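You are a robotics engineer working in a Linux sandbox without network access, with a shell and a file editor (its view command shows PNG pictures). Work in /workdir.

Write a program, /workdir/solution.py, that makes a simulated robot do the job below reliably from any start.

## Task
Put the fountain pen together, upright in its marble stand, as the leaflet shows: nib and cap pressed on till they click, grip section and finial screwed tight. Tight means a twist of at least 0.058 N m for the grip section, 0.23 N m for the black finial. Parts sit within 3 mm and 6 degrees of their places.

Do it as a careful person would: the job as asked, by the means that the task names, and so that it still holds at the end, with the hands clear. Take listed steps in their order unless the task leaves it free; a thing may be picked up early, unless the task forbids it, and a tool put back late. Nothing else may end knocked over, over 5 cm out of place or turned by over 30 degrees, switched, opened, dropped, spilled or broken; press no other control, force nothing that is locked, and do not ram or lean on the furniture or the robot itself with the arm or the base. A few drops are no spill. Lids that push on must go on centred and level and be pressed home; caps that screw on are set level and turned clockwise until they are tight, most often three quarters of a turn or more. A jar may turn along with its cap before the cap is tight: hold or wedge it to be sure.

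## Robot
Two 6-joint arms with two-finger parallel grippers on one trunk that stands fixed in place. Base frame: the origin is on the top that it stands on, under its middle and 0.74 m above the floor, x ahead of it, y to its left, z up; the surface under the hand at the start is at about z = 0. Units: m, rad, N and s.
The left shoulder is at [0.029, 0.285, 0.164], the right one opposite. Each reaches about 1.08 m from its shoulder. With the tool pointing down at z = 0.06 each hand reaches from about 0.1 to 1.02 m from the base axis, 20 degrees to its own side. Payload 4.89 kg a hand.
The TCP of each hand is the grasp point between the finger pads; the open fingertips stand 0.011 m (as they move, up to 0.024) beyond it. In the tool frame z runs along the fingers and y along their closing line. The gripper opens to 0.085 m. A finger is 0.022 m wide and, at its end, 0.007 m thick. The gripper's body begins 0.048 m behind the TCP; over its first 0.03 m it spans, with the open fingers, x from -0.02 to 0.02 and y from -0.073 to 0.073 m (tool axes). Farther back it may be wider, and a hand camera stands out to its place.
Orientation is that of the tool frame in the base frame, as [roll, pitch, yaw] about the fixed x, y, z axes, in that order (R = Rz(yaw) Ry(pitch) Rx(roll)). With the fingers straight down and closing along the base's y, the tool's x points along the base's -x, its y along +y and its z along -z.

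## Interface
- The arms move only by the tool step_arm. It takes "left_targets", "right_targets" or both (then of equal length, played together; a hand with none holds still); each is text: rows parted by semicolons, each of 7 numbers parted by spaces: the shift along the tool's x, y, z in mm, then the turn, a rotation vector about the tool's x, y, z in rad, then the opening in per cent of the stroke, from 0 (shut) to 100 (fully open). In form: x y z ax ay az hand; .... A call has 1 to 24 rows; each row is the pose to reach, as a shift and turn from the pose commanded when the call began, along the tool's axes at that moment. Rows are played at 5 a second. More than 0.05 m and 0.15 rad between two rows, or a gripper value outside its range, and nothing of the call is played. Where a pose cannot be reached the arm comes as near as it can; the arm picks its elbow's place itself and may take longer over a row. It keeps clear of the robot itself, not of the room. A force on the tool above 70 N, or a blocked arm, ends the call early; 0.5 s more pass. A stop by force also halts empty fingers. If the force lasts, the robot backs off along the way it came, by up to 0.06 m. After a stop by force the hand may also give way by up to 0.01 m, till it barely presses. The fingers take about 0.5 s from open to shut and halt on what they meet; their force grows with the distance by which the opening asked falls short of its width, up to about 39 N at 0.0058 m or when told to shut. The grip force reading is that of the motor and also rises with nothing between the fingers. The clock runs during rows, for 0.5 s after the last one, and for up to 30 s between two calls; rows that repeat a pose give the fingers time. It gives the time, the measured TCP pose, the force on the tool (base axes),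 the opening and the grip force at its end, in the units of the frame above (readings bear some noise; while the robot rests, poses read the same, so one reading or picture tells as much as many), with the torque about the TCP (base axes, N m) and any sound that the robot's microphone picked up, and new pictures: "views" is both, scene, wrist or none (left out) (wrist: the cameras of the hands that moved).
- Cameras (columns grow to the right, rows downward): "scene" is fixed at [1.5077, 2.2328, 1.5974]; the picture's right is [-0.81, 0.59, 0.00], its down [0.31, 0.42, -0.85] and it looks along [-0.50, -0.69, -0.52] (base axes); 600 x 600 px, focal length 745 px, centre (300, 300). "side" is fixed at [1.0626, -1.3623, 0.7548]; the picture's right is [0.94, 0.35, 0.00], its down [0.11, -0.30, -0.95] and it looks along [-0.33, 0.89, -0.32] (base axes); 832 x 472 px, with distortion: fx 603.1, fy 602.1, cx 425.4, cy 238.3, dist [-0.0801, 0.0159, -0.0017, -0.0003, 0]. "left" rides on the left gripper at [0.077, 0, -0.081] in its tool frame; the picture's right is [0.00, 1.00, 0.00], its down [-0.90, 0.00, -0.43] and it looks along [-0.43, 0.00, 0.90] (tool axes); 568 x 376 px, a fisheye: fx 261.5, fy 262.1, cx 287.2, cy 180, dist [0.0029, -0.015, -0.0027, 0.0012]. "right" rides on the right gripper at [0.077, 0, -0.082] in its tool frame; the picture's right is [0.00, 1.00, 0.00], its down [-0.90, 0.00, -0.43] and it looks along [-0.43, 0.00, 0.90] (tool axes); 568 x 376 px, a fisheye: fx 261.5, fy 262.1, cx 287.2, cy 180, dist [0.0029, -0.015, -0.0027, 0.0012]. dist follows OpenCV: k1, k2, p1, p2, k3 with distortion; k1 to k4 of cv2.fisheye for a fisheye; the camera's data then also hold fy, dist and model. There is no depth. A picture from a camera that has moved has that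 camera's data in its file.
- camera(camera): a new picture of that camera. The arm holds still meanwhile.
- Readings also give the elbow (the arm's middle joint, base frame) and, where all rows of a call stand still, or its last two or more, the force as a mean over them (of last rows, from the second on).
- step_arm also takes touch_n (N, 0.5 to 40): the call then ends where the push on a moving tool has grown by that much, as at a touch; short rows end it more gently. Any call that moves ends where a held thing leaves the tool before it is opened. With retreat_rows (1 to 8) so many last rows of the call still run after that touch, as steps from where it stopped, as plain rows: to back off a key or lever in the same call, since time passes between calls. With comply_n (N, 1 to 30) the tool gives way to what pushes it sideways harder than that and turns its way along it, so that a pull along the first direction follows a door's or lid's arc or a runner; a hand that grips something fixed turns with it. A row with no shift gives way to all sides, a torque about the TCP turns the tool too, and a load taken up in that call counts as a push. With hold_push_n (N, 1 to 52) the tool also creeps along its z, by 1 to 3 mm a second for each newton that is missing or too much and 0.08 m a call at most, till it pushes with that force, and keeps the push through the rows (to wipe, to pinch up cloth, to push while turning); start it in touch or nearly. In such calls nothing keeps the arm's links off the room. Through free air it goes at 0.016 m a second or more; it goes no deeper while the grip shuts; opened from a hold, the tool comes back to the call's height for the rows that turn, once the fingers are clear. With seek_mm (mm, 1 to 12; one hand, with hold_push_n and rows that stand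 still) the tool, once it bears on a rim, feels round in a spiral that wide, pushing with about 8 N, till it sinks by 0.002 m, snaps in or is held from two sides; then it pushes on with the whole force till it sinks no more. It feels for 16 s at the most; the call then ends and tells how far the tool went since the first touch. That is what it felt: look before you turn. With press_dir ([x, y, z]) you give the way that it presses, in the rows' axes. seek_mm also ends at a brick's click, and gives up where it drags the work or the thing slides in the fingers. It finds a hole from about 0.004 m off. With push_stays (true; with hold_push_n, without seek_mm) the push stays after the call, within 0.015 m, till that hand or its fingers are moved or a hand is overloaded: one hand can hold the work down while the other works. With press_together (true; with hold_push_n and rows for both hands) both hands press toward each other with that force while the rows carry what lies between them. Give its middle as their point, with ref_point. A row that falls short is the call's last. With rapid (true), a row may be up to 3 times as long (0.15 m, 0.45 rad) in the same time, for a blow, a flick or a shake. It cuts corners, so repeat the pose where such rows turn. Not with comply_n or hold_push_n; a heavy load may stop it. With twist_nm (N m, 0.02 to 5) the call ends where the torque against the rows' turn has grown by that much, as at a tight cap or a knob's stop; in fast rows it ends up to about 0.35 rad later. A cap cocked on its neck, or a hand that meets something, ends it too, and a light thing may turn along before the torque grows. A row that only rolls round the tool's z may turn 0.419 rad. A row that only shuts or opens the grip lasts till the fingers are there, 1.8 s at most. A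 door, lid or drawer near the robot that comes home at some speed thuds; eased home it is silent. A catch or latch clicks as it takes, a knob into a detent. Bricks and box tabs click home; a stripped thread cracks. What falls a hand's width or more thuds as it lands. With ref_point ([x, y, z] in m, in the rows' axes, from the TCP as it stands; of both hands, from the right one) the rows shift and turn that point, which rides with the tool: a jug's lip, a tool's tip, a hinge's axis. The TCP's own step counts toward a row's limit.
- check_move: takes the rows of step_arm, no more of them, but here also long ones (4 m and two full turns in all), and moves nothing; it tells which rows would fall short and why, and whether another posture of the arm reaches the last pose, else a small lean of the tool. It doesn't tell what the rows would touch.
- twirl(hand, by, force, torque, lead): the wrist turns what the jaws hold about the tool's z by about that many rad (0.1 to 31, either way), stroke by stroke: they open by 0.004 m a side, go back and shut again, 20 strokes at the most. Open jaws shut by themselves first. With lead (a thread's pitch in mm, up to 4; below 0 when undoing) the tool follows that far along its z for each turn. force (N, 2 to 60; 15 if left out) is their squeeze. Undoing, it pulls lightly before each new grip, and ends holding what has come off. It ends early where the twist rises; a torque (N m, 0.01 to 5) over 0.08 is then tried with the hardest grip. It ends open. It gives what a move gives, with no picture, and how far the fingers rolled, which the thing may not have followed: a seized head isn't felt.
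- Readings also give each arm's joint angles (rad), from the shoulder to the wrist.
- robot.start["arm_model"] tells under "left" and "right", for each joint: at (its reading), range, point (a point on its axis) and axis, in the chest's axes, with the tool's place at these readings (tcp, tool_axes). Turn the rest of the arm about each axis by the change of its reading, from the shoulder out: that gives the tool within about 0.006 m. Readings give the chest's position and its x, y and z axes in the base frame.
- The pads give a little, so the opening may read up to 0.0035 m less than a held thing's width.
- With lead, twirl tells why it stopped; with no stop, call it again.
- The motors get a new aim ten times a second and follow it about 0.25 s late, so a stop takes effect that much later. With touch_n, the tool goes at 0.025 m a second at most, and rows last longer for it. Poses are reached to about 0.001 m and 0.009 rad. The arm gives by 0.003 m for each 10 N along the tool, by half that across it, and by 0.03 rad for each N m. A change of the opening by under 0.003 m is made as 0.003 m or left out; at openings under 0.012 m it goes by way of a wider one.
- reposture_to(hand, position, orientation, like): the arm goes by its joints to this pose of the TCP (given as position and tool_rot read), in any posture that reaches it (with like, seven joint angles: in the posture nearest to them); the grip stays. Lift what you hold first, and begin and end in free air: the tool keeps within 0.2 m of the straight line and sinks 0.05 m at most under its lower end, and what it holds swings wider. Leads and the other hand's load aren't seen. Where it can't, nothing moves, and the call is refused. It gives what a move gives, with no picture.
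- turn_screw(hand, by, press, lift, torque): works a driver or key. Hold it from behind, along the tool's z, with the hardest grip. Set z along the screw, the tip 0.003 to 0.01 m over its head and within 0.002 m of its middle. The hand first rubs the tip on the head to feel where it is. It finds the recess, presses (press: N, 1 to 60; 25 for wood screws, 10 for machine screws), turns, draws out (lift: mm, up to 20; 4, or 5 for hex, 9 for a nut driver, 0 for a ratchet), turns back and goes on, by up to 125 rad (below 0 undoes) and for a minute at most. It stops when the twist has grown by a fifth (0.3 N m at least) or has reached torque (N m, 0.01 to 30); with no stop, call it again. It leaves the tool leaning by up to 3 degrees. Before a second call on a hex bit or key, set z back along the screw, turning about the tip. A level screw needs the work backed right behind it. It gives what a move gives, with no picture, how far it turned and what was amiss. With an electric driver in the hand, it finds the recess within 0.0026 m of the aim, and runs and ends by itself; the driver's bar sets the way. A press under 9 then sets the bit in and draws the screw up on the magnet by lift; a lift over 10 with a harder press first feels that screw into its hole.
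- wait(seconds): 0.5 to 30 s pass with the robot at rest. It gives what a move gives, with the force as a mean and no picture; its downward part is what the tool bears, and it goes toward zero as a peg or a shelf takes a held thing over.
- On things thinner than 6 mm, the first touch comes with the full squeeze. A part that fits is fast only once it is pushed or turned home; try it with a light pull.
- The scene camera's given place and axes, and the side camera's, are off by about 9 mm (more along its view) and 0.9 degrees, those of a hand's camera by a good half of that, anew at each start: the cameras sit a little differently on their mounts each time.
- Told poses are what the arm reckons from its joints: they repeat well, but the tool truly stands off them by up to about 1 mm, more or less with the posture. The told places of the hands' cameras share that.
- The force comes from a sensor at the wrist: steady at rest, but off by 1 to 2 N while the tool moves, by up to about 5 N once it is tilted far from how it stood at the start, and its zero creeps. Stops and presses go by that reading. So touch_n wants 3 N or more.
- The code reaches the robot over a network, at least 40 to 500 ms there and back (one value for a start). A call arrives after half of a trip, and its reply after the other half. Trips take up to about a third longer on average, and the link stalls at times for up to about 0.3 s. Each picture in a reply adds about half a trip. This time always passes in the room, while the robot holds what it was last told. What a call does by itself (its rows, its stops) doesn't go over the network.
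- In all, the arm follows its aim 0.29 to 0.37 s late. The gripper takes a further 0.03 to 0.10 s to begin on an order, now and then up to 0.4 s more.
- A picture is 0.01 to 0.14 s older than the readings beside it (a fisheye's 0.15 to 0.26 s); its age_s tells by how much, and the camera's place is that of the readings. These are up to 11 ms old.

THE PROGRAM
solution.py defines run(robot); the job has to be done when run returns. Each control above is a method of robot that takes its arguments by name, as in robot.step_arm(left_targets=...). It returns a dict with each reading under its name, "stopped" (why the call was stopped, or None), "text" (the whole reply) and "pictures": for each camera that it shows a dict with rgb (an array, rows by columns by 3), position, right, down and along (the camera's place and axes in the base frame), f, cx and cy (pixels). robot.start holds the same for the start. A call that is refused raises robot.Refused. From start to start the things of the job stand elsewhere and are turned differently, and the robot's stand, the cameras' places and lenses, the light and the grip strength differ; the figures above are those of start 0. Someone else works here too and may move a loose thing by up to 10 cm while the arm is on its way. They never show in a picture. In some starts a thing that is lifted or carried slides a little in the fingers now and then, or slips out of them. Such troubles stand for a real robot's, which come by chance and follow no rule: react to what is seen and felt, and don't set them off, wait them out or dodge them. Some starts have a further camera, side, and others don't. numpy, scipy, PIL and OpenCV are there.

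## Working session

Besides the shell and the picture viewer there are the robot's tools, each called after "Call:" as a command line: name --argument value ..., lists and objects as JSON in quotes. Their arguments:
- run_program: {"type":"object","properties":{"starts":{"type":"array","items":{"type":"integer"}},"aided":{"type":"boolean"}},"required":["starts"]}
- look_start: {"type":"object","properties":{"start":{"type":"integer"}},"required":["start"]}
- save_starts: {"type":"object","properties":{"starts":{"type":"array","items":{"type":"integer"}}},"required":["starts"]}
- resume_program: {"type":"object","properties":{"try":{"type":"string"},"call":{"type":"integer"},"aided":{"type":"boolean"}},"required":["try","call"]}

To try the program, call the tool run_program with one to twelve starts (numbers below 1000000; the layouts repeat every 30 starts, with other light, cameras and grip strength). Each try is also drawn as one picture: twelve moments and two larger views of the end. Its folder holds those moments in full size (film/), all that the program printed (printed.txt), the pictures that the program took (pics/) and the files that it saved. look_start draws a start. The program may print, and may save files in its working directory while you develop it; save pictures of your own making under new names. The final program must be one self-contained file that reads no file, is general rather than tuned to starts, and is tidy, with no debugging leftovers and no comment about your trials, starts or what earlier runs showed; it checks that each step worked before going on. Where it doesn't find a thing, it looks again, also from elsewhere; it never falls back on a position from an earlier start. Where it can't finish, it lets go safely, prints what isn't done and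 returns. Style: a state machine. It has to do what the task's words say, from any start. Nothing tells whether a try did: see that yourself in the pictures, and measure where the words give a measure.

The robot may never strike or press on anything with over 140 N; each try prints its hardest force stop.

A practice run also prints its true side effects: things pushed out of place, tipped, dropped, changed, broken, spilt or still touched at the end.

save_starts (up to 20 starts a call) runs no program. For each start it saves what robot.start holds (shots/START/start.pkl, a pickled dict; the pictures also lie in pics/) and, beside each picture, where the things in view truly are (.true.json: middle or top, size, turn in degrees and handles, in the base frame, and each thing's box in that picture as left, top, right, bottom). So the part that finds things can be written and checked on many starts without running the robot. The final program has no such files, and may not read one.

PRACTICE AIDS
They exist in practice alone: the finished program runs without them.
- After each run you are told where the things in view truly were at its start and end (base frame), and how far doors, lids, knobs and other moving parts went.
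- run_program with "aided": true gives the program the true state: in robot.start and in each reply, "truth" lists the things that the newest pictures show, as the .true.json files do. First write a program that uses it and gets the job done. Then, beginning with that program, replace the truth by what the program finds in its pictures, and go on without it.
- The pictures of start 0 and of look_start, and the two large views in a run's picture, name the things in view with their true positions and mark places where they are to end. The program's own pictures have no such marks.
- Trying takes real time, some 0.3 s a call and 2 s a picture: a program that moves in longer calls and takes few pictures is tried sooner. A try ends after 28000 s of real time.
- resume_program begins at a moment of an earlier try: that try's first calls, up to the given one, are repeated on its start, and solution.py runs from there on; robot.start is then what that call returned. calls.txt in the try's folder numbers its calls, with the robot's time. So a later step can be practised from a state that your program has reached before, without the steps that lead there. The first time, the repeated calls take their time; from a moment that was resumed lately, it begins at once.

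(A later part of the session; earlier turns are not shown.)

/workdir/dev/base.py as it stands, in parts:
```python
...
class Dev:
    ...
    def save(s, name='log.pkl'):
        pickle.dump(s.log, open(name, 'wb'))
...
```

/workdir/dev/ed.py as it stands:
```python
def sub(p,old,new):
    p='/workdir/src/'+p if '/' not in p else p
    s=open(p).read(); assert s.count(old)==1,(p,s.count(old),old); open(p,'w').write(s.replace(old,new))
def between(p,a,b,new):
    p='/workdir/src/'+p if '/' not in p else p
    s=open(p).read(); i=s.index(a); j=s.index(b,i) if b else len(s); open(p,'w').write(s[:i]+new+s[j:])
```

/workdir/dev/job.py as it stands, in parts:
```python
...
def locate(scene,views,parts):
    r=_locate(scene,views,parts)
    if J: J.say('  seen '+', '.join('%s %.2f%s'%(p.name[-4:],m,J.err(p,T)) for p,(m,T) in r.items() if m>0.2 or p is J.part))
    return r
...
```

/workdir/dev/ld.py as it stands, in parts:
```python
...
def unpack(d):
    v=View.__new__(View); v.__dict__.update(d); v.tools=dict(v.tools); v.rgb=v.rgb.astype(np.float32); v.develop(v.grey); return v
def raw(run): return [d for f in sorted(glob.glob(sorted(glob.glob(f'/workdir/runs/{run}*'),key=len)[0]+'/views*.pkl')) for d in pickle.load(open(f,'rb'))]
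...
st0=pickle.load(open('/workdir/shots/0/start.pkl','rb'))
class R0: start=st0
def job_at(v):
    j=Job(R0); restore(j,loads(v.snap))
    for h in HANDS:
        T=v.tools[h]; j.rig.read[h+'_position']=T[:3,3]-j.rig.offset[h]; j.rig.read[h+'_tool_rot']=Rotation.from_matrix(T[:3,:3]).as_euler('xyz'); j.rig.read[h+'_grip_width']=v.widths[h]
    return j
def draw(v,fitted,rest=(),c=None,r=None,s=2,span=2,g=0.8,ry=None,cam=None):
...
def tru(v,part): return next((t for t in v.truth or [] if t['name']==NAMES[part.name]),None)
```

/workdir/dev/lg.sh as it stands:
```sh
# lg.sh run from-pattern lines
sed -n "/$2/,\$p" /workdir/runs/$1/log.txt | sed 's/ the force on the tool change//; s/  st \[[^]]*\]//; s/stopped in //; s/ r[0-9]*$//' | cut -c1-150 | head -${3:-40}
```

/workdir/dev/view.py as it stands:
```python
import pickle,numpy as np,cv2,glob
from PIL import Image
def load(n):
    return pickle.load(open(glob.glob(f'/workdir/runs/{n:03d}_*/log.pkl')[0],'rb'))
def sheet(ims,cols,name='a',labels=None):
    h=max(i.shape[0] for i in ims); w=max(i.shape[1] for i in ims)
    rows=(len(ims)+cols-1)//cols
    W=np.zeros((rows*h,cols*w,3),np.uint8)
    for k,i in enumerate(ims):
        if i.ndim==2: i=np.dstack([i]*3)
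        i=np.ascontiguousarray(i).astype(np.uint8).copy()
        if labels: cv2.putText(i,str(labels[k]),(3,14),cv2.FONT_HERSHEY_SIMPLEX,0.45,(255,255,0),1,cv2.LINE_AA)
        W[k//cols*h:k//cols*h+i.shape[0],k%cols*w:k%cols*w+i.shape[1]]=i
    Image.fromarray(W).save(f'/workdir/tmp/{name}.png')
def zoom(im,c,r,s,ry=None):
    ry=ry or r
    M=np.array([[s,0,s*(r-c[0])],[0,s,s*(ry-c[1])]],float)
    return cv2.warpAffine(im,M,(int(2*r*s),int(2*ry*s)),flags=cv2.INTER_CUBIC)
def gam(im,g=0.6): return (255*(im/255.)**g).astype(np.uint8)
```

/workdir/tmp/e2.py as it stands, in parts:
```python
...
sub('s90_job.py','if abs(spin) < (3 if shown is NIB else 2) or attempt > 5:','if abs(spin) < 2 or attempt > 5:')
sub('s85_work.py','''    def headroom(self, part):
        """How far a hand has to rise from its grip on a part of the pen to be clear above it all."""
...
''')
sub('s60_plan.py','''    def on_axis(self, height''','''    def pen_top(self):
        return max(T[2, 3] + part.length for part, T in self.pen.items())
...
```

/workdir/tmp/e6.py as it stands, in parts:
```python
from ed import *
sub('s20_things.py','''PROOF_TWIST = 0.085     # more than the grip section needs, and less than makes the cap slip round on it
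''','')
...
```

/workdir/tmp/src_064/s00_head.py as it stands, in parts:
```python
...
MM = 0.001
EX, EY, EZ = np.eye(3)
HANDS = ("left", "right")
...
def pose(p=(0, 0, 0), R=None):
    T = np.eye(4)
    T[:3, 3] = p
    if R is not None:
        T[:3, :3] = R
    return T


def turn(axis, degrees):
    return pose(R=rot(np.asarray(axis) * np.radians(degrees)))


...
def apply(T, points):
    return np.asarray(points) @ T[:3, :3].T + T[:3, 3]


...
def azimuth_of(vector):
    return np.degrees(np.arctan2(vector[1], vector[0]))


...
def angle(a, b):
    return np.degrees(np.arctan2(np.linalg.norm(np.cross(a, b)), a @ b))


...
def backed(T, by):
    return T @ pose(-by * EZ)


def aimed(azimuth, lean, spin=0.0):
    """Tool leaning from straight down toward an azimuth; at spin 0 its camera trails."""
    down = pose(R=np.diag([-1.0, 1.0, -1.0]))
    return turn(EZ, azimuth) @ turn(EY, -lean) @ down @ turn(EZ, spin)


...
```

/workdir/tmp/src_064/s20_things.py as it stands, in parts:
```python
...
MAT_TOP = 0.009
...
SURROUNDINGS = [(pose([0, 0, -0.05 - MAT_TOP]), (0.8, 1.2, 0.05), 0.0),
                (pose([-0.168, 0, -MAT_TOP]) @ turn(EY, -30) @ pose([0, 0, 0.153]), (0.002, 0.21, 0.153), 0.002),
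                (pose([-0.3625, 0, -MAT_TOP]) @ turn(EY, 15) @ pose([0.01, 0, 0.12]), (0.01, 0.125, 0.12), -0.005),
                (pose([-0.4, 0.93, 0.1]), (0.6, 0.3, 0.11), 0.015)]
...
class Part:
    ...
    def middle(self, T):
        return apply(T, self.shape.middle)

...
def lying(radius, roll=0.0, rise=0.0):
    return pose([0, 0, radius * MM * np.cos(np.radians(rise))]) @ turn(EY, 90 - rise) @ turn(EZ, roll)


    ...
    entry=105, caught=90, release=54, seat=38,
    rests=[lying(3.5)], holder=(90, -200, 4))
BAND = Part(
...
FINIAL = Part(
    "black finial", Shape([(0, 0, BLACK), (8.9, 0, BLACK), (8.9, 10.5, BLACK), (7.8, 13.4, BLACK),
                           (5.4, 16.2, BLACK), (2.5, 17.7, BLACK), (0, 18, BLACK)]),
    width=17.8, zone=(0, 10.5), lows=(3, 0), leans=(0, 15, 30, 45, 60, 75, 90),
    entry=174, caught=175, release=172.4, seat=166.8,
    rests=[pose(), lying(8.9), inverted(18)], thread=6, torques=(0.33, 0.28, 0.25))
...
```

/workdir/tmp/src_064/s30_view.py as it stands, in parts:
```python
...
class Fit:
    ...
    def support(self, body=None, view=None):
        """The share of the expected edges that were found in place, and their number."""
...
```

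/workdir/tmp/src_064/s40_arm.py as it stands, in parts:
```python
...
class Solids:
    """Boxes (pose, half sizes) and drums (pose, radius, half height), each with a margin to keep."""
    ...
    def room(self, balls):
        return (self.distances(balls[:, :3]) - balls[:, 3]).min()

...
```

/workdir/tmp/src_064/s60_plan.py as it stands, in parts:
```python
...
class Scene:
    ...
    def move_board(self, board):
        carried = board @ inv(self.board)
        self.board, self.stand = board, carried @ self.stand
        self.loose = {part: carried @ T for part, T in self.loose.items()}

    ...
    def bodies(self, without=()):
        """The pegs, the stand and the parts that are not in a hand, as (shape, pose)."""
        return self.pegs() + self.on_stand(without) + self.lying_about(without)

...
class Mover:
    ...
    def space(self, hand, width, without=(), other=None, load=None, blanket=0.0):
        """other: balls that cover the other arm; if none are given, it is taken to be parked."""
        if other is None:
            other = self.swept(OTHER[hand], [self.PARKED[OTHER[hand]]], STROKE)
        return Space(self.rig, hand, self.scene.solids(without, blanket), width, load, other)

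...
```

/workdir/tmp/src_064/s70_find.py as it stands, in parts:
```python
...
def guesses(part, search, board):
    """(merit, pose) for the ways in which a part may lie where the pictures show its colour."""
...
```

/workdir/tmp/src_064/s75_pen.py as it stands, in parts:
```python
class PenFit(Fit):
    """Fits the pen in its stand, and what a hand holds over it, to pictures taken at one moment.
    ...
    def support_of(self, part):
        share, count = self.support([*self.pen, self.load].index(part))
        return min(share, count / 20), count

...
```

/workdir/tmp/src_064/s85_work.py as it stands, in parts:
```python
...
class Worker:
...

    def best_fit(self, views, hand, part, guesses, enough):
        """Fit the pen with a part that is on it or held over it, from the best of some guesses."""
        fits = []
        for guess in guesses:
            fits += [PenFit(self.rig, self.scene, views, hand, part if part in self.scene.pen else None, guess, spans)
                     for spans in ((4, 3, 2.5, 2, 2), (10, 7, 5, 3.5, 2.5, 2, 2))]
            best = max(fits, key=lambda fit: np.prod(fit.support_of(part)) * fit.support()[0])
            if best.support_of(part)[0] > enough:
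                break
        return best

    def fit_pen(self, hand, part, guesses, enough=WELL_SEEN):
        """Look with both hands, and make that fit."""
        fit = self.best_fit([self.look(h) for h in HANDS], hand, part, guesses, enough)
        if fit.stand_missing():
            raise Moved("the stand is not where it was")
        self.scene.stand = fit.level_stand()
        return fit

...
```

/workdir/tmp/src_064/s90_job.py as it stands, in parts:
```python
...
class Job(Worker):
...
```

View /workdir/tmp/a.png

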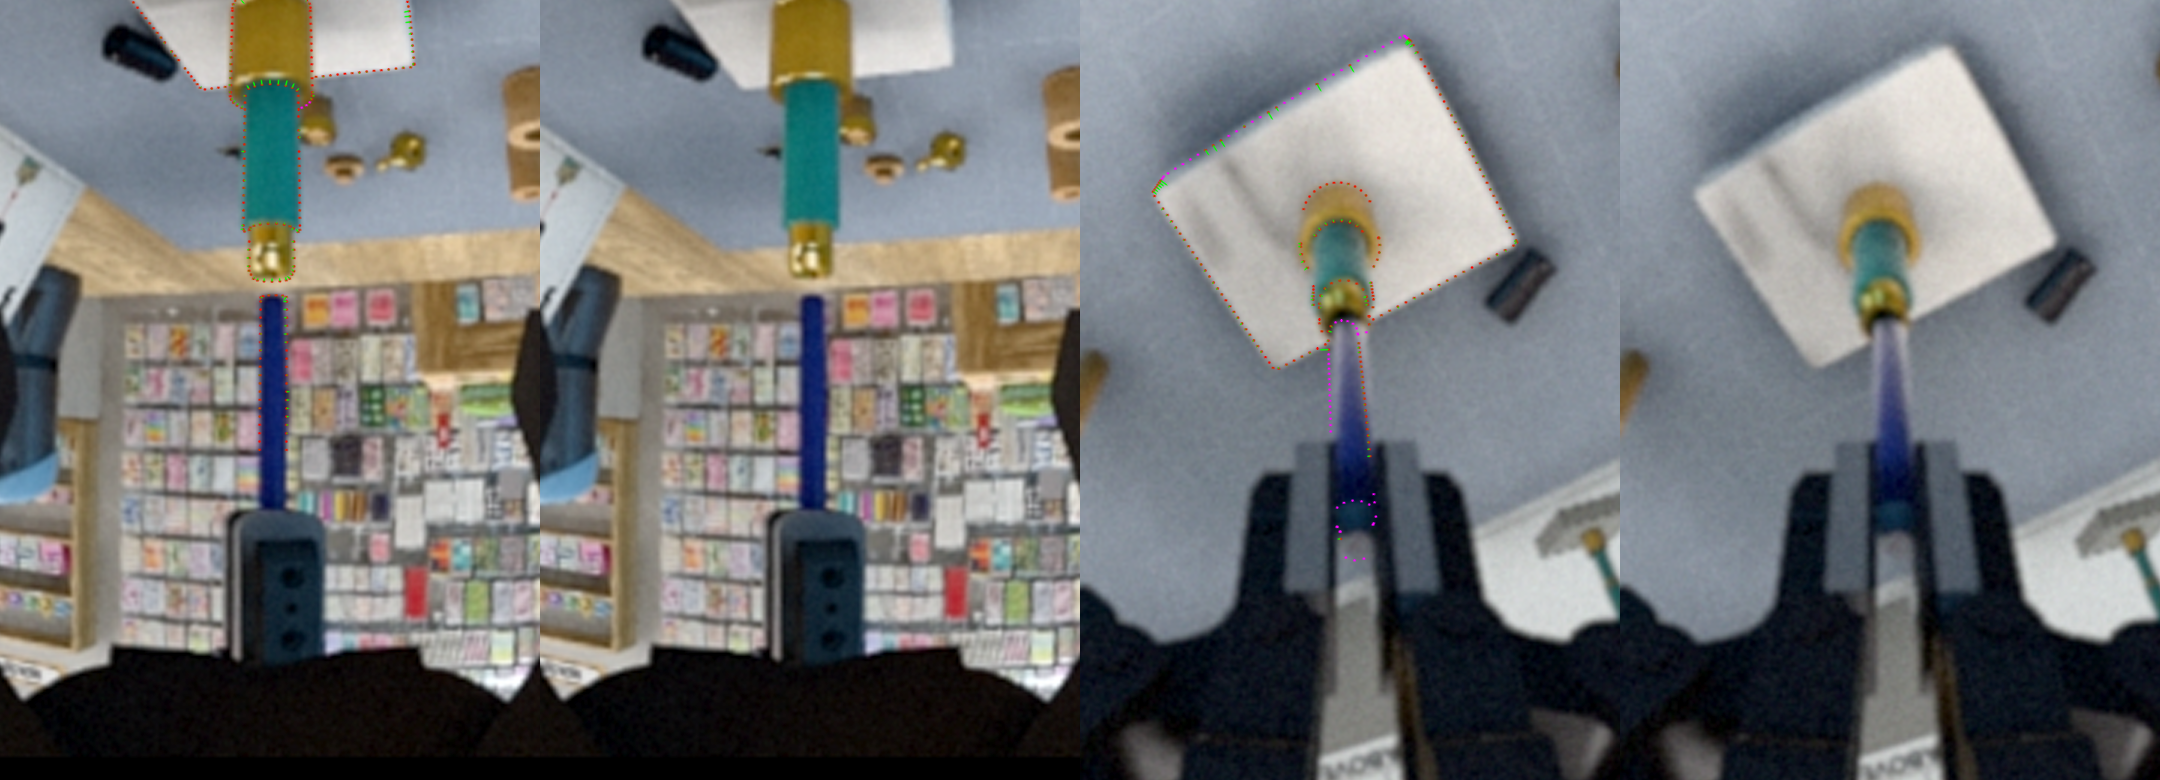

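```bash
cd /workdir/dev; cat > ../tmp/e8.py <<'E'
from ed import *
between('s85_work.py','    def best_fit(self','    def fit_pen(self','''    def best_fit(self, views, hand, part, guesses, enough):
        """Fit the pen with a part that is on it or held over it, from the best of some guesses.

        A held part counts as having slid from the first guess only if another one fits clearly better."""
        unsure, fits = part if part in self.scene.pen else None, []
        for index, guess in enumerate(guesses):
            for spans in ((4, 3, 2.5, 2, 2), (10, 7, 5, 3.5, 2.5, 2, 2)):
                fit = PenFit(self.rig, self.scene, views, hand, unsure, guess, spans)
                fits.append((np.prod(fit.support_of(part)) * fit.support()[0] * (0.87 if index and not unsure else 1), fit))
            _, best = max(fits, key=lambda item: item[0])
            if best.support_of(part)[0] > enough:
                break
        return best

''')
sub('s20_things.py','rests=[lying(3.5)], holder','rests=[lying(3.5), pose()], holder')
E
PYTHONPATH=. python ../tmp/e8.py
cat > ../tmp/q2.py <<'E'
exec(open('/workdir/dev/ld.py').read())
print(np.round(st0['arm_model']['left']['range'],2).tolist())
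j=Job(R0); sc=j.scene
for sx,sy in ((0.455,0.1),(0.455,0.05),(0.455,0),(0.505,0.1),(0.505,0.05),(0.505,0)):
    sc.site=sc.board=sc.stand=pose([sx,sy,MAT_TOP]); sc.untouched=set()
    sp={h:j.mover.space(h,0.02) for h in HANDS}
    for h in HANDS: sp[h].solids=Solids([(sc.site@T,half,m) for T,half,m in SURROUNDINGS])
    print('stand',sx,sy,' columns y from +0.44 to -0.44; symbol = least lean/15 that some hand manages')
    for x in np.arange(0.21,-0.17,-0.04):
        row=''
        for y in np.arange(0.44,-0.45,-0.04):
            p=apply(sc.board,[x,y,0.02]); c='#'
            for k,lean in enumerate((0,15,30,45,60)):
                if any(sp[h].room(T,backed(T,0.05))>0.002 for h in HANDS for az in range(0,360,30) for spin in (0,90,180,270)[:4 if lean else 1] for T in [pose(p)@aimed(az,lean,spin)]): c='.1234'[k]; break
            row+=c
        print('%5.2f'%x,row)
E
time python ../tmp/q2.py
```

```text
[[-2.97, 2.97], [-1.66, 1.95], [0.0, 0.0], [0.03, 2.86], [-1.15, 4.76], [-2.97, 2.97], [-3.05, 3.05]]
stand 0.455 0.1  columns y from +0.44 to -0.44; symbol = least lean/15 that some hand manages
 0.21 #####321...............
 0.17 #####321...............
 0.13 #####211...............
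 0.09 #####21................
 0.05 ####21.................
 0.01 ###211.................
-0.03 ###11..................
-0.07 3#21...................
-0.11 2#11...................
-0.15 221....................
stand 0.455 0.05  columns y from +0.44 to -0.44; symbol = least lean/15 that some hand manages
 0.21 #######311.............
 0.17 #######11..............
 0.13 ######11...............
 0.09 ####211................
 0.05 #4#211.................
 0.01 3#211..................
-0.03 2211...................
-0.07 221....................
-0.11 211....................
-0.15 21.....................
stand 0.455 0  columns y from +0.44 to -0.44; symbol = least lean/15 that some hand manages
 0.21 ..........111..........
 0.17 .......................
 0.13 .......................
 0.09 .......................
 0.05 .......................
 0.01 .......................
-0.03 .......................
-0.07 .......................
-0.11 .......................
-0.15 .......................
stand 0.505 0.1  columns y from +0.44 to -0.44; symbol = least lean/15 that some hand manages
 0.21 ######3211.............
 0.17 #####211...............
 0.13 ####11.................
 0.09 ###21..................
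 0.05 ##21...................
 0.01 ##1....................
-0.03 #21....................
-0.07 #21....................
-0.11 311....................
-0.15 311....................
stand 0.505 0.05  columns y from +0.44 to -0.44; symbol = least lean/15 that some hand manages
 0.21 1234##11111............
 0.17 123211.................
 0.13 121....................
 0.09 1......................
 0.05 .......................
 0.01 .......................
-0.03 .......................
-0.07 .......................
-0.11 .......................
-0.15 .......................
stand 0.505 0  columns y from +0.44 to -0.44; symbol = least lean/15 that some hand manages
 0.21 ...........1...........
 0.17 .......................
 0.13 .......................
 0.09 .......................
 0.05 .......................
 0.01 .......................
-0.03 .......................
-0.07 .......................
-0.11 .......................
-0.15 .......................
real	0m37.109s
user	0m37.279s
sys	0m0.032s
```

```bash
cd /workdir; grep -n "nial" runs/061_start74/log.txt | tail -62 | cut -c1-130 | head -40; python - <<'E'
import pickle
T=pickle.load(open('/workdir/runs/061_start74/truths.pkl','rb'))
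for d in T[-30:]:
    t=[t for t in d['truth'] if t['name']=='black finial']
    if t: print(d['n'],d['tag'],d['hand'],{k:t[0][k] for k in t[0] if k in('centre','tilt','yaw','foot_top_z')})
E
```

```text
145:nial REFACE #469 t1070 r3499
147:nial REFACE #482 t1108 r3578
149:nial REFACE #498 t1151 r3653
151:nial HOLD #501 t1153 r3667
155:nial VERIFY #531 t1223 r3834
157:nial REFACE #533 t1223 r3838
159:nial HOLD #537 t1233 r3867
162:nial SCREW #548 t1277 r3934
164:  TROUBLE the black finial is not seen on the pen
165:nial RECOVER #550 t1277 r4026
166:nial VERIFY #552 t1342 r4486
170:nial SEARCH #568 t1421 r4635
171:  seen nial 0.39(9)
172:nial SEARCH #572 t1443 r4664
175:nial FIND #575 t1454 r4679
176:nial SEARCH #575 t1454 r4679
177:  seen nial 0.62(3)
178:nial SEARCH #578 t1464 r4690
180:nial FIND #582 t1477 r4710
181:nial SEARCH #582 t1477 r4710
182:  seen nial 0.04(250)
183:nial SEARCH #586 t1490 r4724
184:  seen nial 0.01(131)
185:nial SEARCH #589 t1500 r4739
186:nial VERIFY #589 t1500 r4739
190:nial SEARCH #607 t1589 r4890
191:  seen nial 0.36(9)
192:nial SEARCH #611 t1614 r4924
194:nial FIND #614 t1626 r4939
195:nial SEARCH #614 t1626 r4939
196:  seen nial 0.64(3)
197:nial SEARCH #617 t1636 r4954
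199:nial FIND #620 t1646 r4966
200:nial SEARCH #620 t1646 r4966
201:  seen nial 0.00(89)
202:nial SEARCH #624 t1659 r4984
203:  seen nial 0.67(1)
204:nial SEARCH #628 t1673 r5004
205:  seen nial 0.23(1)
206:nial FIND #631 t1684 r5020
575 nial SEARCH left {'centre': [0.521, -0.105, 0.018], 'yaw': -23.0, 'tilt': 129, 'foot_top_z': [0.005, 0.032]}
578 nial SEARCH right {'centre': [0.521, -0.105, 0.018], 'yaw': -23.0, 'tilt': 129, 'foot_top_z': [0.005, 0.032]}
582 nial SEARCH left {'centre': [0.521, -0.105, 0.018], 'yaw': -23.0, 'tilt': 129, 'foot_top_z': [0.005, 0.032]}
586 nial SEARCH right {'centre': [0.521, -0.105, 0.018], 'yaw': -23.0, 'tilt': 129, 'foot_top_z': [0.005, 0.032]}
589 nial SEARCH left {'centre': [0.521, -0.105, 0.018], 'yaw': -23.0, 'tilt': 129, 'foot_top_z': [0.005, 0.032]}
595 nial VERIFY left {'centre': [0.521, -0.105, 0.018], 'yaw': -23.0, 'tilt': 129, 'foot_top_z': [0.005, 0.032]}
596 nial VERIFY right {'centre': [0.521, -0.105, 0.018], 'yaw': -23.0, 'tilt': 129, 'foot_top_z': [0.005, 0.032]}
599 nial VERIFY left {'centre': [0.521, -0.105, 0.018], 'yaw': -23.0, 'tilt': 129, 'foot_top_z': [0.005, 0.032]}
600 nial VERIFY right {'centre': [0.521, -0.105, 0.018], 'yaw': -23.0, 'tilt': 129, 'foot_top_z': [0.005, 0.032]}
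606 nial VERIFY left {'centre': [0.521, -0.105, 0.018], 'yaw': -23.0, 'tilt': 129, 'foot_top_z': [0.005, 0.032]}
607 nial VERIFY right {'centre': [0.521, -0.105, 0.018], 'yaw': -23.0, 'tilt': 129, 'foot_top_z': [0.005, 0.032]}
611 nial SEARCH right {'centre': [0.521, -0.105, 0.018], 'yaw': -23.0, 'tilt': 129, 'foot_top_z': [0.005, 0.032]}
614 nial SEARCH left {'centre': [0.521, -0.105, 0.018], 'yaw': -23.0, 'tilt': 129, 'foot_top_z': [0.005, 0.032]}
617 nial SEARCH right {'centre': [0.521, -0.105, 0.018], 'yaw': -23.0, 'tilt': 129, 'foot_top_z': [0.005, 0.032]}
620 nial SEARCH left {'centre': [0.521, -0.105, 0.018], 'yaw': -23.0, 'tilt': 129, 'foot_top_z': [0.005, 0.032]}
624 nial SEARCH right {'centre': [0.521, -0.105, 0.018], 'yaw': -23.0, 'tilt': 129, 'foot_top_z': [0.005, 0.032]}
628 nial SEARCH left {'centre': [0.521, -0.105, 0.018], 'yaw': -23.0, 'tilt': 129, 'foot_top_z': [0.005, 0.032]}
631 nial SEARCH right {'centre': [0.521, -0.105, 0.018], 'yaw': -23.0, 'tilt': 129, 'foot_top_z': [0.005, 0.032]}
634 nial SEARCH left {'centre': [0.521, -0.105, 0.018], 'yaw': -23.0, 'tilt': 129, 'foot_top_z': [0.005, 0.032]}
637 nial SEARCH right {'centre': [0.521, -0.105, 0.018], 'yaw': -23.0, 'tilt': 129, 'foot_top_z': [0.005, 0.032]}
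640 nial SEARCH left {'centre': [0.521, -0.105, 0.018], 'yaw': -23.0, 'tilt': 129, 'foot_top_z': [0.005, 0.032]}
643 nial SEARCH right {'centre': [0.521, -0.105, 0.018], 'yaw': -23.0, 'tilt': 129, 'foot_top_z': [0.005, 0.032]}
646 nial SEARCH left {'centre': [0.521, -0.105, 0.018], 'yaw': -23.0, 'tilt': 129, 'foot_top_z': [0.005, 0.032]}
649 nial SEARCH right {'centre': [0.521, -0.105, 0.018], 'yaw': -23.0, 'tilt': 129, 'foot_top_z': [0.005, 0.032]}
652 nial SEARCH left {'centre': [0.521, -0.105, 0.018], 'yaw': -23.0, 'tilt': 129, 'foot_top_z': [0.005, 0.032]}
655 nial SEARCH right {'centre': [0.521, -0.105, 0.018], 'yaw': -23.0, 'tilt': 129, 'foot_top_z': [0.005, 0.032]}
658 nial SEARCH left {'centre': [0.521, -0.105, 0.018], 'yaw': -23.0, 'tilt': 129, 'foot_top_z': [0.005, 0.032]}
661 nial SEARCH right {'centre': [0.521, -0.105, 0.018], 'yaw': -23.0, 'tilt': 129, 'foot_top_z': [0.005, 0.032]}
664 nial SEARCH left {'centre': [0.521, -0.105, 0.018], 'yaw': -23.0, 'tilt': 129, 'foot_top_z': [0.005, 0.032]}
667 nial SEARCH right {'centre': [0.521, -0.105, 0.018], 'yaw': -23.0, 'tilt': 129, 'foot_top_z': [0.005, 0.032]}
```

```bash
cd /workdir; sed -n '162,230p' runs/061_start74/log.txt | cut -c1-200
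```

```text
nial SCREW #548 t1277 r3934
  fit #550 0.21/21 all 0.66 [  0.3   0.1 173.8] tilt 0.1 spin 0  st [ 0.3 -0.1] TRUE z-4 t129 y-113.0
  TROUBLE the black finial is not seen on the pen
nial RECOVER #550 t1277 r4026
nial VERIFY #552 t1342 r4486
  fit #559 0.09/10 all 0.72 [ -0.    0.1 171.7] tilt 0.2 spin 0  st [-0.2  0.3] TRUE z-4 t129 y-113.0
  fit #563 0.11/17 all 0.70 [ -4.6   1.8 173. ] tilt 25.6 spin 3  st [ 0.3 -0.8] TRUE z-4 t129 y-113.0
  fit #568 0.17/25 all 0.71 [ -0.1   0.4 175.5] tilt 0.3 spin 0  st [0.7 1.7] TRUE z-4 t129 y-113.0
nial SEARCH #568 t1421 r4635
  seen nial 0.39(9)
nial SEARCH #572 t1443 r4664
  TRACK 9 [-1.1 -1.8]
  seen 
nial FIND #575 t1454 r4679
nial SEARCH #575 t1454 r4679
  seen nial 0.62(3)
nial SEARCH #578 t1464 r4690
  seen 
nial FIND #582 t1477 r4710
nial SEARCH #582 t1477 r4710
  seen nial 0.04(250)
nial SEARCH #586 t1490 r4724
  seen nial 0.01(131)
nial SEARCH #589 t1500 r4739
nial VERIFY #589 t1500 r4739
  fit #596 0.15/23 all 0.70 [  0.1   0.1 173.6] tilt 0.2 spin 0  st [-0.1  1.8] TRUE z-4 t129 y-113.0
  fit #600 0.15/20 all 0.72 [ -1.2  -2.  168.8] tilt 1.9 spin -0  st [ 0.1 -0.9] TRUE z-4 t129 y-113.0
  fit #607 0.18/17 all 0.75 [  1.5  -0.2 179.1] tilt 26.5 spin 3  st [-0.2  1.4] TRUE z-4 t129 y-113.0
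nial SEARCH #607 t1589 r4890
  seen nial 0.36(9)
nial SEARCH #611 t1614 r4924
  seen 
nial FIND #614 t1626 r4939
nial SEARCH #614 t1626 r4939
  seen nial 0.64(3)
nial SEARCH #617 t1636 r4954
  seen 
nial FIND #620 t1646 r4966
nial SEARCH #620 t1646 r4966
  seen nial 0.00(89)
nial SEARCH #624 t1659 r4984
  seen nial 0.67(1)
nial SEARCH #628 t1673 r5004
  seen nial 0.23(1)
nial FIND #631 t1684 r5020
nial SEARCH #631 t1684 r5020
  seen nial 0.03(401)
nial SEARCH #634 t1694 r5037
  seen nial 0.48(3)
nial SEARCH #637 t1705 r5052
  seen 
nial FIND #640 t1715 r5066
nial SEARCH #640 t1715 r5066
  seen nial 0.52(1)
nial SEARCH #643 t1724 r5077
  seen 
nial FIND #646 t1733 r5089
nial SEARCH #646 t1733 r5089
  seen nial 0.39(2)
nial SEARCH #649 t1744 r5105
  seen 
nial FIND #652 t1754 r5119
nial SEARCH #652 t1754 r5119
  seen nial 0.00(40)
nial SEARCH #655 t1765 r5135
  seen nial 0.06(419)
nial SEARCH #658 t1776 r5152
  seen nial 0.02(275)
nial SEARCH #661 t1785 r5168
```

```bash
cd /workdir/dev; cat > ../tmp/e9.py <<'E'
from ed import *
sub('s60_plan.py','self.loose = {part: carried @ T for part, T in self.loose.items()}','self.loose.update({part: carried @ T for part, T in self.loose.items()})')
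E
PYTHONPATH=. python ../tmp/e9.py
cat > ../tmp/q1.py <<'E'
exec(open('/workdir/dev/ld.py').read())
R=raw('061_start74'); ims=[]
for n in (572,578,611,617,628,637,643,649):
    V=[unpack(d) for d in R if d['n']==n]; j=job_at(V[-1]); sc=j.scene; sc.pen.pop(FINIAL,None); sc.loose.pop(FINIAL,None)
    m,T=locate(sc,V,[FINIAL])[FINIAL]; print(n,'%.2f'%m,FINIAL.middle(T),'tilt %.0f az %.0f'%(angle(T[:3,2],EZ),azimuth_of(T[:3,2])))
    ims.append(draw(V[0],[(FINIAL.shape,T)],sc.bodies(),c=FINIAL.middle(T),r=30,s=4))
Image.fromarray(np.hstack(ims)).save('/workdir/tmp/a.png')
E
python ../tmp/q1.py
```

```text
572 0.39 [ 0.5132 -0.1011  0.018 ] tilt 180 az 45
578 0.62 [ 0.5189 -0.1035  0.0179] tilt 90 az 118
611 0.36 [ 0.5129 -0.1005  0.018 ] tilt 180 az 58
617 0.64 [ 0.5184 -0.1063  0.0179] tilt 90 az -120
628 0.67 [ 0.5215 -0.1045  0.0179] tilt 90 az 64
637 0.48 [ 0.5195 -0.107   0.0179] tilt 90 az -19
643 0.52 [ 0.5206 -0.1043  0.0179] tilt 90 az -5
649 0.39 [ 0.5194 -0.1056  0.018 ] tilt 0 az -99
```

View /workdir/tmp/a.png

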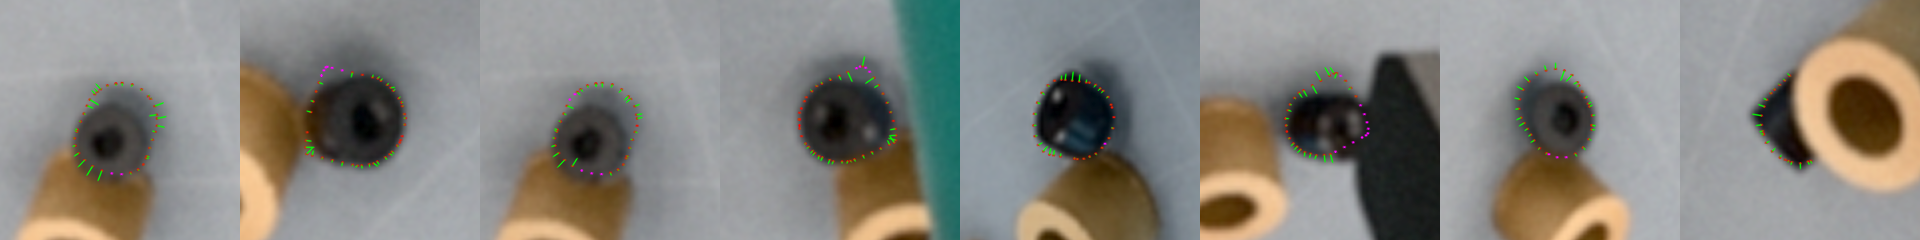

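```bash
cd /workdir/runs; for d in 05[0-6]_start* 061_start* 064_start*; do grep -B12 "TROUBLE" $d/log.txt | grep -E "TROUBLE|^[a-z]+ [A-Z_]+ #" | grep -B1 TROUBLE | grep -v "^--" | paste - - | sed "s/ t[0-9]* r[0-9]*//; s/^/$d /" | cut -c1-150 | head -3; done; ls -d 05[0-6]_start* 061_start* 064_start* | wc -l; bash ../dev/lg.sh 064_start114 "^tion FIND" 30
```

```text
050_start7 band PICK #165	  TROUBLE the left jaws shut to 0.0 mm, not 19.4
050_start7 band PICK #182	  TROUBLE the right hand's load: stopped in row 4 (right hand): the held thing left the tool; the commanded pose is now the 
052_start42 cap CARRY #292	  TROUBLE the right arm was stopped on its way: stopped in row 13 (right hand): the held thing left the tool; the commanded
052_start49 nib PICK #217	  TROUBLE the left jaws shut to 0.0 mm, not 9.8
052_start51 cap PICK #292	  TROUBLE the left hand's load: stopped in row 4 (left hand): the held thing left the tool; the commanded pose is now the me
052_start55 clip PICK #418	  TROUBLE the right hand's load: stopped in row 4 (right hand): the held thing left the tool; the commanded pose is now the
052_start56 clip CARRY #385	  TROUBLE the right arm was stopped on its way: stopped in row 13 (right hand): the held thing left the tool; the commande
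052_start56 clip PICK #420	  TROUBLE the right jaws shut to 1.1 mm, not 5.2
055_start35 nial PICK #389	  TROUBLE the left jaws shut to 0.0 mm, not 17.8
055_start39 nial HOLD #458	  TROUBLE the right jaws shut to 21.5 mm, not 19.0
055_start39 nial HOLD #488	  TROUBLE the right jaws shut to 21.5 mm, not 19.0
055_start39 nial HOLD #540	  TROUBLE the right jaws shut to 21.5 mm, not 19.0
055_start40 cap LAY_DOWN #280	  TROUBLE the right arm was stopped on its way: stopped in row 13 (right hand): the held thing left the tool; the comman
055_start48 nial HOLD #476	  TROUBLE the left jaws shut to 22.0 mm, not 19.0
055_start48 nial HOLD #494	  TROUBLE the left jaws shut to 22.0 mm, not 19.0
055_start48 nial HOLD #545	  TROUBLE the left jaws shut to 21.6 mm, not 19.0
055_start54 nial HOLD #478	  TROUBLE the left jaws shut to 21.8 mm, not 19.0
055_start54 nial HOLD #517	  TROUBLE the left jaws shut to 21.8 mm, not 19.0
055_start54 nial HOLD #542	  TROUBLE the left jaws shut to 22.1 mm, not 19.0
055_start58 tion PICK #129	  TROUBLE the left hand's load: stopped in row 4 (left hand): the held thing left the tool; the commanded pose is now the m
055_start58 tion HOLD #188	  TROUBLE no hand gets to hold the barrel
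055_start58 tion HOLD #197	  TROUBLE no hand gets to hold the barrel
056_start88 tion CARRY #131	  TROUBLE the left arm was stopped on its way: stopped in row 8 (left hand): the held thing left the tool; the commanded p
061_start60 nib LAY_DOWN #261	  TROUBLE the right arm was stopped on its way: stopped in row 22 (right hand): the held thing left the tool; the comman
061_start74 nial SCREW #548	  TROUBLE the black finial is not seen on the pen
064_start102 cap CARRY #313	  TROUBLE the right arm was stopped on its way: stopped in row 15 (right hand): the held thing left the tool; the commande
064_start106 nib PICK #224	  TROUBLE the gold nib is not where it was
064_start106 nib SHOVE #243	  TROUBLE the jaws can't get at the gold nib
064_start106 nib SHOVE #247	  TROUBLE the jaws can't get at the gold nib
064_start114 tion PICK #121	  TROUBLE the grip section is not where it was
064_start119 nib CARRY #222	  TROUBLE the right arm was stopped on its way: stopped in row 16 (right hand): the held thing left the tool; the commande
62
tion FIND #115 t270
  seen tion 0.88(0), clip 0.33(2)
tion PICK #121 t288
  grasp right 2.8 (45.0, 0.0, 0.004, 0.0055) open 24
  TROUBLE the grip section is not where it was
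tion RECOVER #124 t299
tion FIND #124 t299
  seen tion 0.91(1), clip 0.61(0)
tion FIND #128 t309
  TRACK 5 [1.4 3.2]
  seen tion 0.81(1), clip 0.67(1)
tion PICK #132 t318
  grasp right 2.8 (45.0, 0.0, 0.004, 0.0055) open 24
  w15.1
tion CARRY #138 t336
tion ALIGN #142 t352
  fit #144 0.67/63 all 0.72 [  0.5   2.8 127.5] tilt 0.6 spin -30 dhold [-0.9 -0.  -0. ] 1 st [-0.8 -2.4] TRUE z127 t1 y-106.0
tion ALIGN #146 t356
  fit #148 0.71/76 all 0.74 [  0.2   0.6 116.4] tilt 0.4 spin -30 dhold [-0.3  0.  -0. ] 0 st [-0.5 -0.2] TRUE z116 t1 y-106.0
tion INSERT #149 t359
tion VERIFY #152 t365
  fit #154 0.74/101 all 0.76 [ -0.2  -0.2 101.6] tilt 1.0 spin -30 TRUE z102 t0 y-106.0
tion HOLD #154 t365
  fit #162 0.88/139 all 0.81 [ -0.4  -0.4 101.7] tilt 0.1 spin -30 TRUE z102 t0 y-106.0
tion SCREW #171 t406
  fit #173 0.89/142 all 0.80 [  0.3  -0.3 101.9] tilt 0.5 spin -30 TRUE z102 t0 y-106.0
tion SCREW #202 t469
  fit #204 0.87/141 all 0.81 [ 0.3 -0.2 99.3] tilt 0.2 spin -0 TRUE z100 t0 y-156.0
  #220 row 6 (right hand): the torque grew by the amount  F[-0.9, 1.2, -0.1] T[-0.05, -0.01, -0.12] w15.1
tion TIGHTEN #221 t514
```

```bash
cd /workdir/dev; python - <<'E'
import pickle,glob
for f in sorted(glob.glob('/workdir/runs/0[2-6]*/truths.pkl')):
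    T=pickle.load(open(f,'rb')); seen=set()
    for d in T:
        for t in d['truth'] or []:
            if t['name']=='black finial' and t['tilt']>25 and t['centre'][2]<0.05 and d['tag'].split()[-1] in('FIND','SEARCH'):
                k=(t['tilt'],tuple(t['centre']))
                if k not in seen: seen.add(k); print(f.split('/')[3],d['n'],d['tag'],k,t['yaw'])
E
sed -n 1,232p ../src/s30_view.py | sed -n '/^def expected_edges/,$p'
```

```text
055_start35 398 nial FIND (90, (0.478, 0.122, 0.018)) 85.0
056_start62 122 tion FIND (90, (0.373, 0.083, 0.018)) -11.0
056_start62 484 nial FIND (90, (0.579, 0.0, 0.018)) -161.0
056_start62 528 nial FIND (90, (0.582, 0.004, 0.018)) 30.0
056_start62 558 nial FIND (90, (0.579, -0.002, 0.018)) 30.0
061_start63 854 nial SEARCH (159, (0.447, -0.14, 0.018)) -71.0
061_start63 876 nial FIND (90, (0.584, -0.053, 0.018)) -92.0
061_start70 712 nial SEARCH (90, (0.308, 0.113, 0.018)) 24.0
061_start74 572 nial SEARCH (129, (0.521, -0.105, 0.018)) -23.0
def expected_edges(view, bodies, count):
    """The edges that the first so many bodies should show among all of them."""
    eye = view.T[:3, 3]
    owner, local, world, tangent = [], [], [], []
    for index, (shape, T) in enumerate(bodies[:count]):
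        gap = 2.5 * max(np.linalg.norm(apply(T, shape.middle) - eye), 0.04) / view.focal[0]
        points, tangents = shape.outline(apply(inv(T), eye), gap)
        owner.append(np.full(len(points), index))
        local.append(points)
        world.append(apply(T, points))
        tangent.append(tangents @ T[:3, :3].T)
    owner, local, world, tangent = (np.concatenate(a) for a in (owner, local, world, tangent))
    pixels = view.project(world)
    along = view.project(world + 1e-5 * tangent) - pixels
    normal = along[:, ::-1] * [1, -1] / (np.linalg.norm(along, axis=1, keepdims=True) + 1e-12)
    keep = view.shows(pixels)
    owner, local, world, pixels, normal = (a[keep] for a in (owner, local, world, pixels, normal))
    probes = pixels + np.array([-1.6, -0.08, 0.08, 1.6])[:, None, None] * normal
    depth, material, _ = (a.reshape(4, -1) for a in trace(bodies, eye, view.rays(probes).reshape(-1, 3)))
    in_front = np.abs(np.minimum(depth[1], depth[2]) - np.linalg.norm(world - eye, axis=1)) < 2.5 * MM
    contrast = np.abs(COLOURS[material[1]] - COLOURS[material[2]]).max(1) > 0.3
    contrast |= (material[1:3] == VOID).any(0) & (material[1] != material[2])
    keep = in_front & contrast & (material != DIM).all(0) & (material[0] == material[1]) & (material[2] == material[3])
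    flip = depth[1] > depth[2]
    normal = np.where(flip[:, None], -normal, normal)
    inner, outer = np.where(flip, material[[2, 1]], material[[1, 2]])
    return tuple(a[keep] for a in (owner, local, pixels, normal, inner, outer))


def falls(colours, a, b):
    """How steeply each row of colours goes over from a to b; not at all, where these are alike."""
    spread = 0.03 * np.eye(3) + 0.1 * (a[:, :, None] * a[:, None] + b[:, :, None] * b[:, None])
    weights = np.linalg.solve(spread, (a - b)[..., None])[..., 0]
    contrast = (weights * (a - b)).sum(1, keepdims=True)
    level = (colours * weights[:, None]).sum(2) * (contrast > 1) / (contrast + 1e-6)
    return (level[:, :-4] + level[:, 1:-3] - level[:, 3:-1] - level[:, 4:]) / 2


def seek_edges(view, pixels, normal, inner, outer, span):
    """How far along its normal each edge is really found, and how clearly (0: not at all)."""
    offsets = np.arange(-span - 2, span + 2.01, 0.5)
    across = pixels[:, None] + offsets[:, None] * normal[:, None]
    beside = 0.7 * (normal[:, ::-1] * [1, -1])[:, None]
    colours = (view.sample(across) + view.sample(across + beside) + view.sample(across - beside)) / 3
    behind = np.where((outer == VOID)[:, None], colours[:, -4:].mean(1), COLOURS[outer])
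    fall = falls(colours, COLOURS[inner], behind)
    gleams = (inner == GOLD) & ((colours[:, :len(offsets) // 2] > 0.85 * GLEAM).all(2).mean(1) > 0.3) & (outer != WHITE)
    fall = np.where(gleams[:, None], falls(colours, np.tile(GLEAM, (len(inner), 1)), behind), fall)
    offsets = offsets[2:-2]
    before, here, after = fall[:, :-2], fall[:, 1:-1], fall[:, 2:]
    merit = np.where((here >= before) & (here > after), here, 0) * np.exp(-0.5 * (offsets[1:-1] / (span + 1)) ** 2)
    column, row = np.moveaxis(np.clip(across + 0.5, 0, view.size - 1).astype(int), -1, 0)
    like = view.maps[inner[:, None], row, column]
    rows, best = np.arange(len(pixels)), (merit * (0.25 + np.maximum(like[:, :-6] - like[:, 6:], 0))).argmax(1)
    before, here, after = before[rows, best], here[rows, best], after[rows, best]
    found = offsets[1:-1][best] + 0.25 * (before - after) / np.minimum(before - 2 * here + after, -1e-6)
    clear = (merit[rows, best] > 0.08) & view.shows(pixels + found[:, None] * normal, 2)
    return np.where(clear, found, 0), np.where(clear, np.minimum(here / 0.3, 1), 0)


class Fit:
    """Fits parameters so that the edges of a model lie on those in some pictures.

    model(x) gives for each view the camera's pose, the bodies to fit and those that are only
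    in the way or behind.  x starts at zero; sigma is how far each entry is likely to be off.
    """

    def __init__(self, views, model, sigma, spans=(6, 4, 2.5, 2, 2)):
        self.views, self.model = views, model
        sigma = np.asarray(sigma, float)
        self.x = np.zeros(len(sigma))
        for span in spans:
            self.match(span)
            base = self.residuals(self.x)
            J = np.column_stack([(self.residuals(self.x + 1e-3 * s * e) - base) / 1e-3 for s, e in zip(sigma, np.eye(len(sigma)))]
                                + list(self.illusions()))
            prior, error = np.pad(self.x / sigma, (0, J.shape[1] - len(sigma))), base
            for scale in np.geomspace(span, 0.2 * span, 6):
                w = self.weight / (1 + (error / scale) ** 2) ** 2
                step = -np.linalg.solve(J.T @ (w[:, None] * J) + np.eye(len(prior)), J.T @ (w * base) + prior)
                error = base + J @ step
            self.x = self.x + step[:len(sigma)] * sigma
        self.agrees = np.exp(-(error / 0.9) ** 2) * (self.weight > 0)

    def match(self, span):
        self.edges, weight = [], []
        for view, (camera, fitted, rest) in zip(self.views, self.model(self.x)):
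            kept, view.T = view.T, camera
            owner, local, pixels, normal, inner, outer = expected_edges(view, fitted + rest, len(fitted))
            found = clear = np.zeros(0)
            if len(owner):
                found, clear = seek_edges(view, pixels, normal, inner, outer, span)
            view.T = kept
            self.edges.append((owner, local, pixels + found[:, None] * normal, normal))
            weight.append(clear * np.where(outer == VOID, 0.5, 1.0))
        self.weight = np.concatenate(weight)
        self.owner = np.concatenate([edges[0] for edges in self.edges])
        self.seen_by = np.concatenate([np.full(len(e[0]), i) for i, e in enumerate(self.edges)])

    def illusions(self):
        """How the residuals change where a body looks thicker or larger in one picture than it is."""
        pixels, normal = (np.vstack([edges[i] for edges in self.edges]) for i in (2, 3))
        outline = 100 * self.seen_by + self.owner
        for own in outline == np.unique(outline)[:, None]:
            outward = pixels - pixels[own].mean(0)
            yield BLUR * own
            yield BLUR * own * (outward * normal).sum(1) / np.sqrt((outward[own] ** 2).sum(1).mean() + 1)

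    def residuals(self, x):
        out = []
        for view, (camera, fitted, _), (owner, local, target, normal) in zip(self.views, self.model(x), self.edges):
            T = (inv(camera) @ np.array([T for _, T in fitted]))[owner]
            pixels = view.pixel((T[:, :3, :3] @ local[..., None])[..., 0] + T[:, :3, 3])
            out.append(((pixels - target) * normal).sum(1))
        return np.concatenate(out)

    def support(self, body=None, view=None):
        """The share of the expected edges that were found in place, and their number."""
        chosen = np.ones(len(self.owner), bool)
        if body is not None:
            chosen &= self.owner == body
        if view is not None:
            chosen &= self.seen_by == view
        found = self.agrees[chosen].sum()
        return found / max(chosen.sum(), 1), found
```

```bash
cd /workdir/dev; cat > ../tmp/q1.py <<'E'
exec(open('/workdir/dev/ld.py').read())
def domed(t): return pose([0,0,8.9*MM])@turn(EY,t)@pose([0,0,-9.1*MM])
def test(run,groups):
    R=raw(run)
    if groups is None:
        ns=[d['n'] for d in R if d['tag']=='nial FIND']; groups=[ns[i:i+2] for i in range(0,len(ns)-1,2)]
    for ns in groups:
        V=[unpack(d) for d in R if d['n'] in ns]; j=job_at(V[-1]); sc=j.scene; sc.pen.pop(FINIAL,None); sc.loose.pop(FINIAL,None); t=tru(V[-1],FINIAL) or tru(V[0],FINIAL); out=''
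        for sl in ((),[domed(t) for t in (115,135,155)]):
            FINIAL.slants=sl; m,T=locate(sc,V,[FINIAL]).get(FINIAL,(0,pose()))
            out+=' | %.2f tilt %3.0f az %4.0f err %.1f'%(m,angle(T[:3,2],EZ),azimuth_of(T[:3,2]),np.linalg.norm(FINIAL.middle(T)-t['centre'])*1e3 if t else -1)
        print(run,ns,'true',t and (t['tilt'],t['yaw']),out,flush=True)
test('061_start74',[(572,578),(578,617),(617,628),(611,628),(628,637),(637,643),(572,643)])
for r in ('061_start63','056_start62','061_start70','064_start93','064_start102','064_start103','064_start116','064_start92','064_start111','064_start114','064_start119','064_start97'): test(r,None)
E
timeout 550 python ../tmp/q1.py
```

```text
061_start74 (572, 578) true (129, -23.0)  | 0.59 tilt  90 az  -31 err 0.7 | 0.61 tilt  66 az  137 err 2.8
061_start74 (578, 617) true (129, -23.0)  | 0.53 tilt  90 az  -37 err 0.4 | 0.53 tilt  90 az  -37 err 0.4
061_start74 (617, 628) true (129, -23.0)  | 0.64 tilt  90 az   40 err 0.8 | 0.67 tilt 132 az    5 err 0.9
061_start74 (611, 628) true (129, -23.0)  | 0.70 tilt  90 az   45 err 0.8 | 0.76 tilt 118 az   -7 err 1.2
061_start74 (628, 637) true (129, -23.0)  | 0.46 tilt   0 az  150 err 2.1 | 0.46 tilt   0 az  150 err 2.1
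061_start74 (637, 643) true (129, -23.0)  | 0.55 tilt  90 az  -70 err 1.0 | 0.55 tilt  90 az  -70 err 1.0
061_start74 (572, 643) true (129, -23.0)  | 0.57 tilt  90 az   78 err 1.7 | 0.55 tilt   0 az -115 err 2.3
061_start63 [496, 499] true (0, 87.0)  | 0.84 tilt   0 az  122 err 0.6 | 0.84 tilt   0 az  122 err 0.6
061_start63 [858, 860] true (159, -71.0)  | 0.62 tilt 164 az -133 err 0.9 | 0.62 tilt 164 az -133 err 0.9
061_start63 [876, 880] true (90, -92.0)  | 0.76 tilt  90 az  176 err 0.3 | 0.74 tilt  90 az  179 err 0.3
056_start62 [460, 463] true (90, -11.0)  | 0.82 tilt  90 az -101 err 1.4 | 0.82 tilt  90 az -101 err 1.4
056_start62 [484, 486] true (90, -161.0)  | 0.59 tilt   0 az  125 err 1.4 | 0.59 tilt   0 az  125 err 1.4
056_start62 [528, 531] true (90, 30.0)  | 0.83 tilt  90 az  120 err 0.8 | 0.68 tilt 112 az  127 err 1.0
056_start62 [558, 560] true (90, 30.0)  | 0.79 tilt  90 az  123 err 0.7 | 0.59 tilt  64 az  102 err 1.0
061_start70 [364, 366] true (0, 53.0)  | 0.87 tilt   0 az   88 err 0.5 | 0.87 tilt   0 az   88 err 0.5
061_start70 [728, 730] true (90, 24.0)  | 0.83 tilt  90 az  -66 err 0.7 | 0.64 tilt  65 az  -66 err 0.6
064_start93 [387, 389] true (0, 87.0)  | 0.90 tilt   0 az  -59 err 0.4 | 0.90 tilt   0 az  -59 err 0.4
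064_start93 [403, 406] true (0, 87.0)  | 0.87 tilt   0 az   67 err 0.5 | 0.87 tilt   0 az   67 err 0.5
064_start102 [444, 446] true (0, 35.0)  | 0.85 tilt   0 az   90 err 0.7 | 0.85 tilt   0 az   90 err 0.7
064_start102 [462, 464] true (0, 41.0)  | 0.90 tilt   0 az   24 err 0.7 | 0.90 tilt   0 az   24 err 0.7
064_start103 [402, 404] true (16, -78.0)  | 0.65 tilt   0 az   -2 err 2.1 | 0.65 tilt   0 az   -2 err 2.1
064_start103 [416, 418] true (0, -78.0)  | 0.89 tilt   0 az   16 err 0.6 | 0.89 tilt   0 az   16 err 0.6
064_start116 [408, 410] true (17, 46.0)  | 0.75 tilt  12 az   55 err 0.9 | 0.75 tilt  12 az   55 err 0.9
064_start116 [424, 426] true (0, 46.0)  | 0.88 tilt   0 az -149 err 0.3 | 0.88 tilt   0 az -149 err 0.3
064_start92 [380, 384] true (0, -90.0)  | 0.86 tilt   0 az  -20 err 0.4 | 0.86 tilt   0 az  -20 err 0.4
064_start111 [463, 465] true (0, 90.0)  | 0.86 tilt   0 az   20 err 0.3 | 0.86 tilt   0 az   20 err 0.3
064_start114 [384, 387] true (0, 18.0)  | 0.88 tilt   0 az   32 err 0.3 | 0.88 tilt   0 az   32 err 0.3
064_start119 [395, 397] true (0, -135.0)  | 0.89 tilt   0 az -101 err 0.5 | 0.89 tilt   0 az -101 err 0.5
064_start97 [407, 409] true (0, -178.0)  | 0.85 tilt   0 az  -96 err 0.8 | 0.85 tilt   0 az  -96 err 0.8
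```

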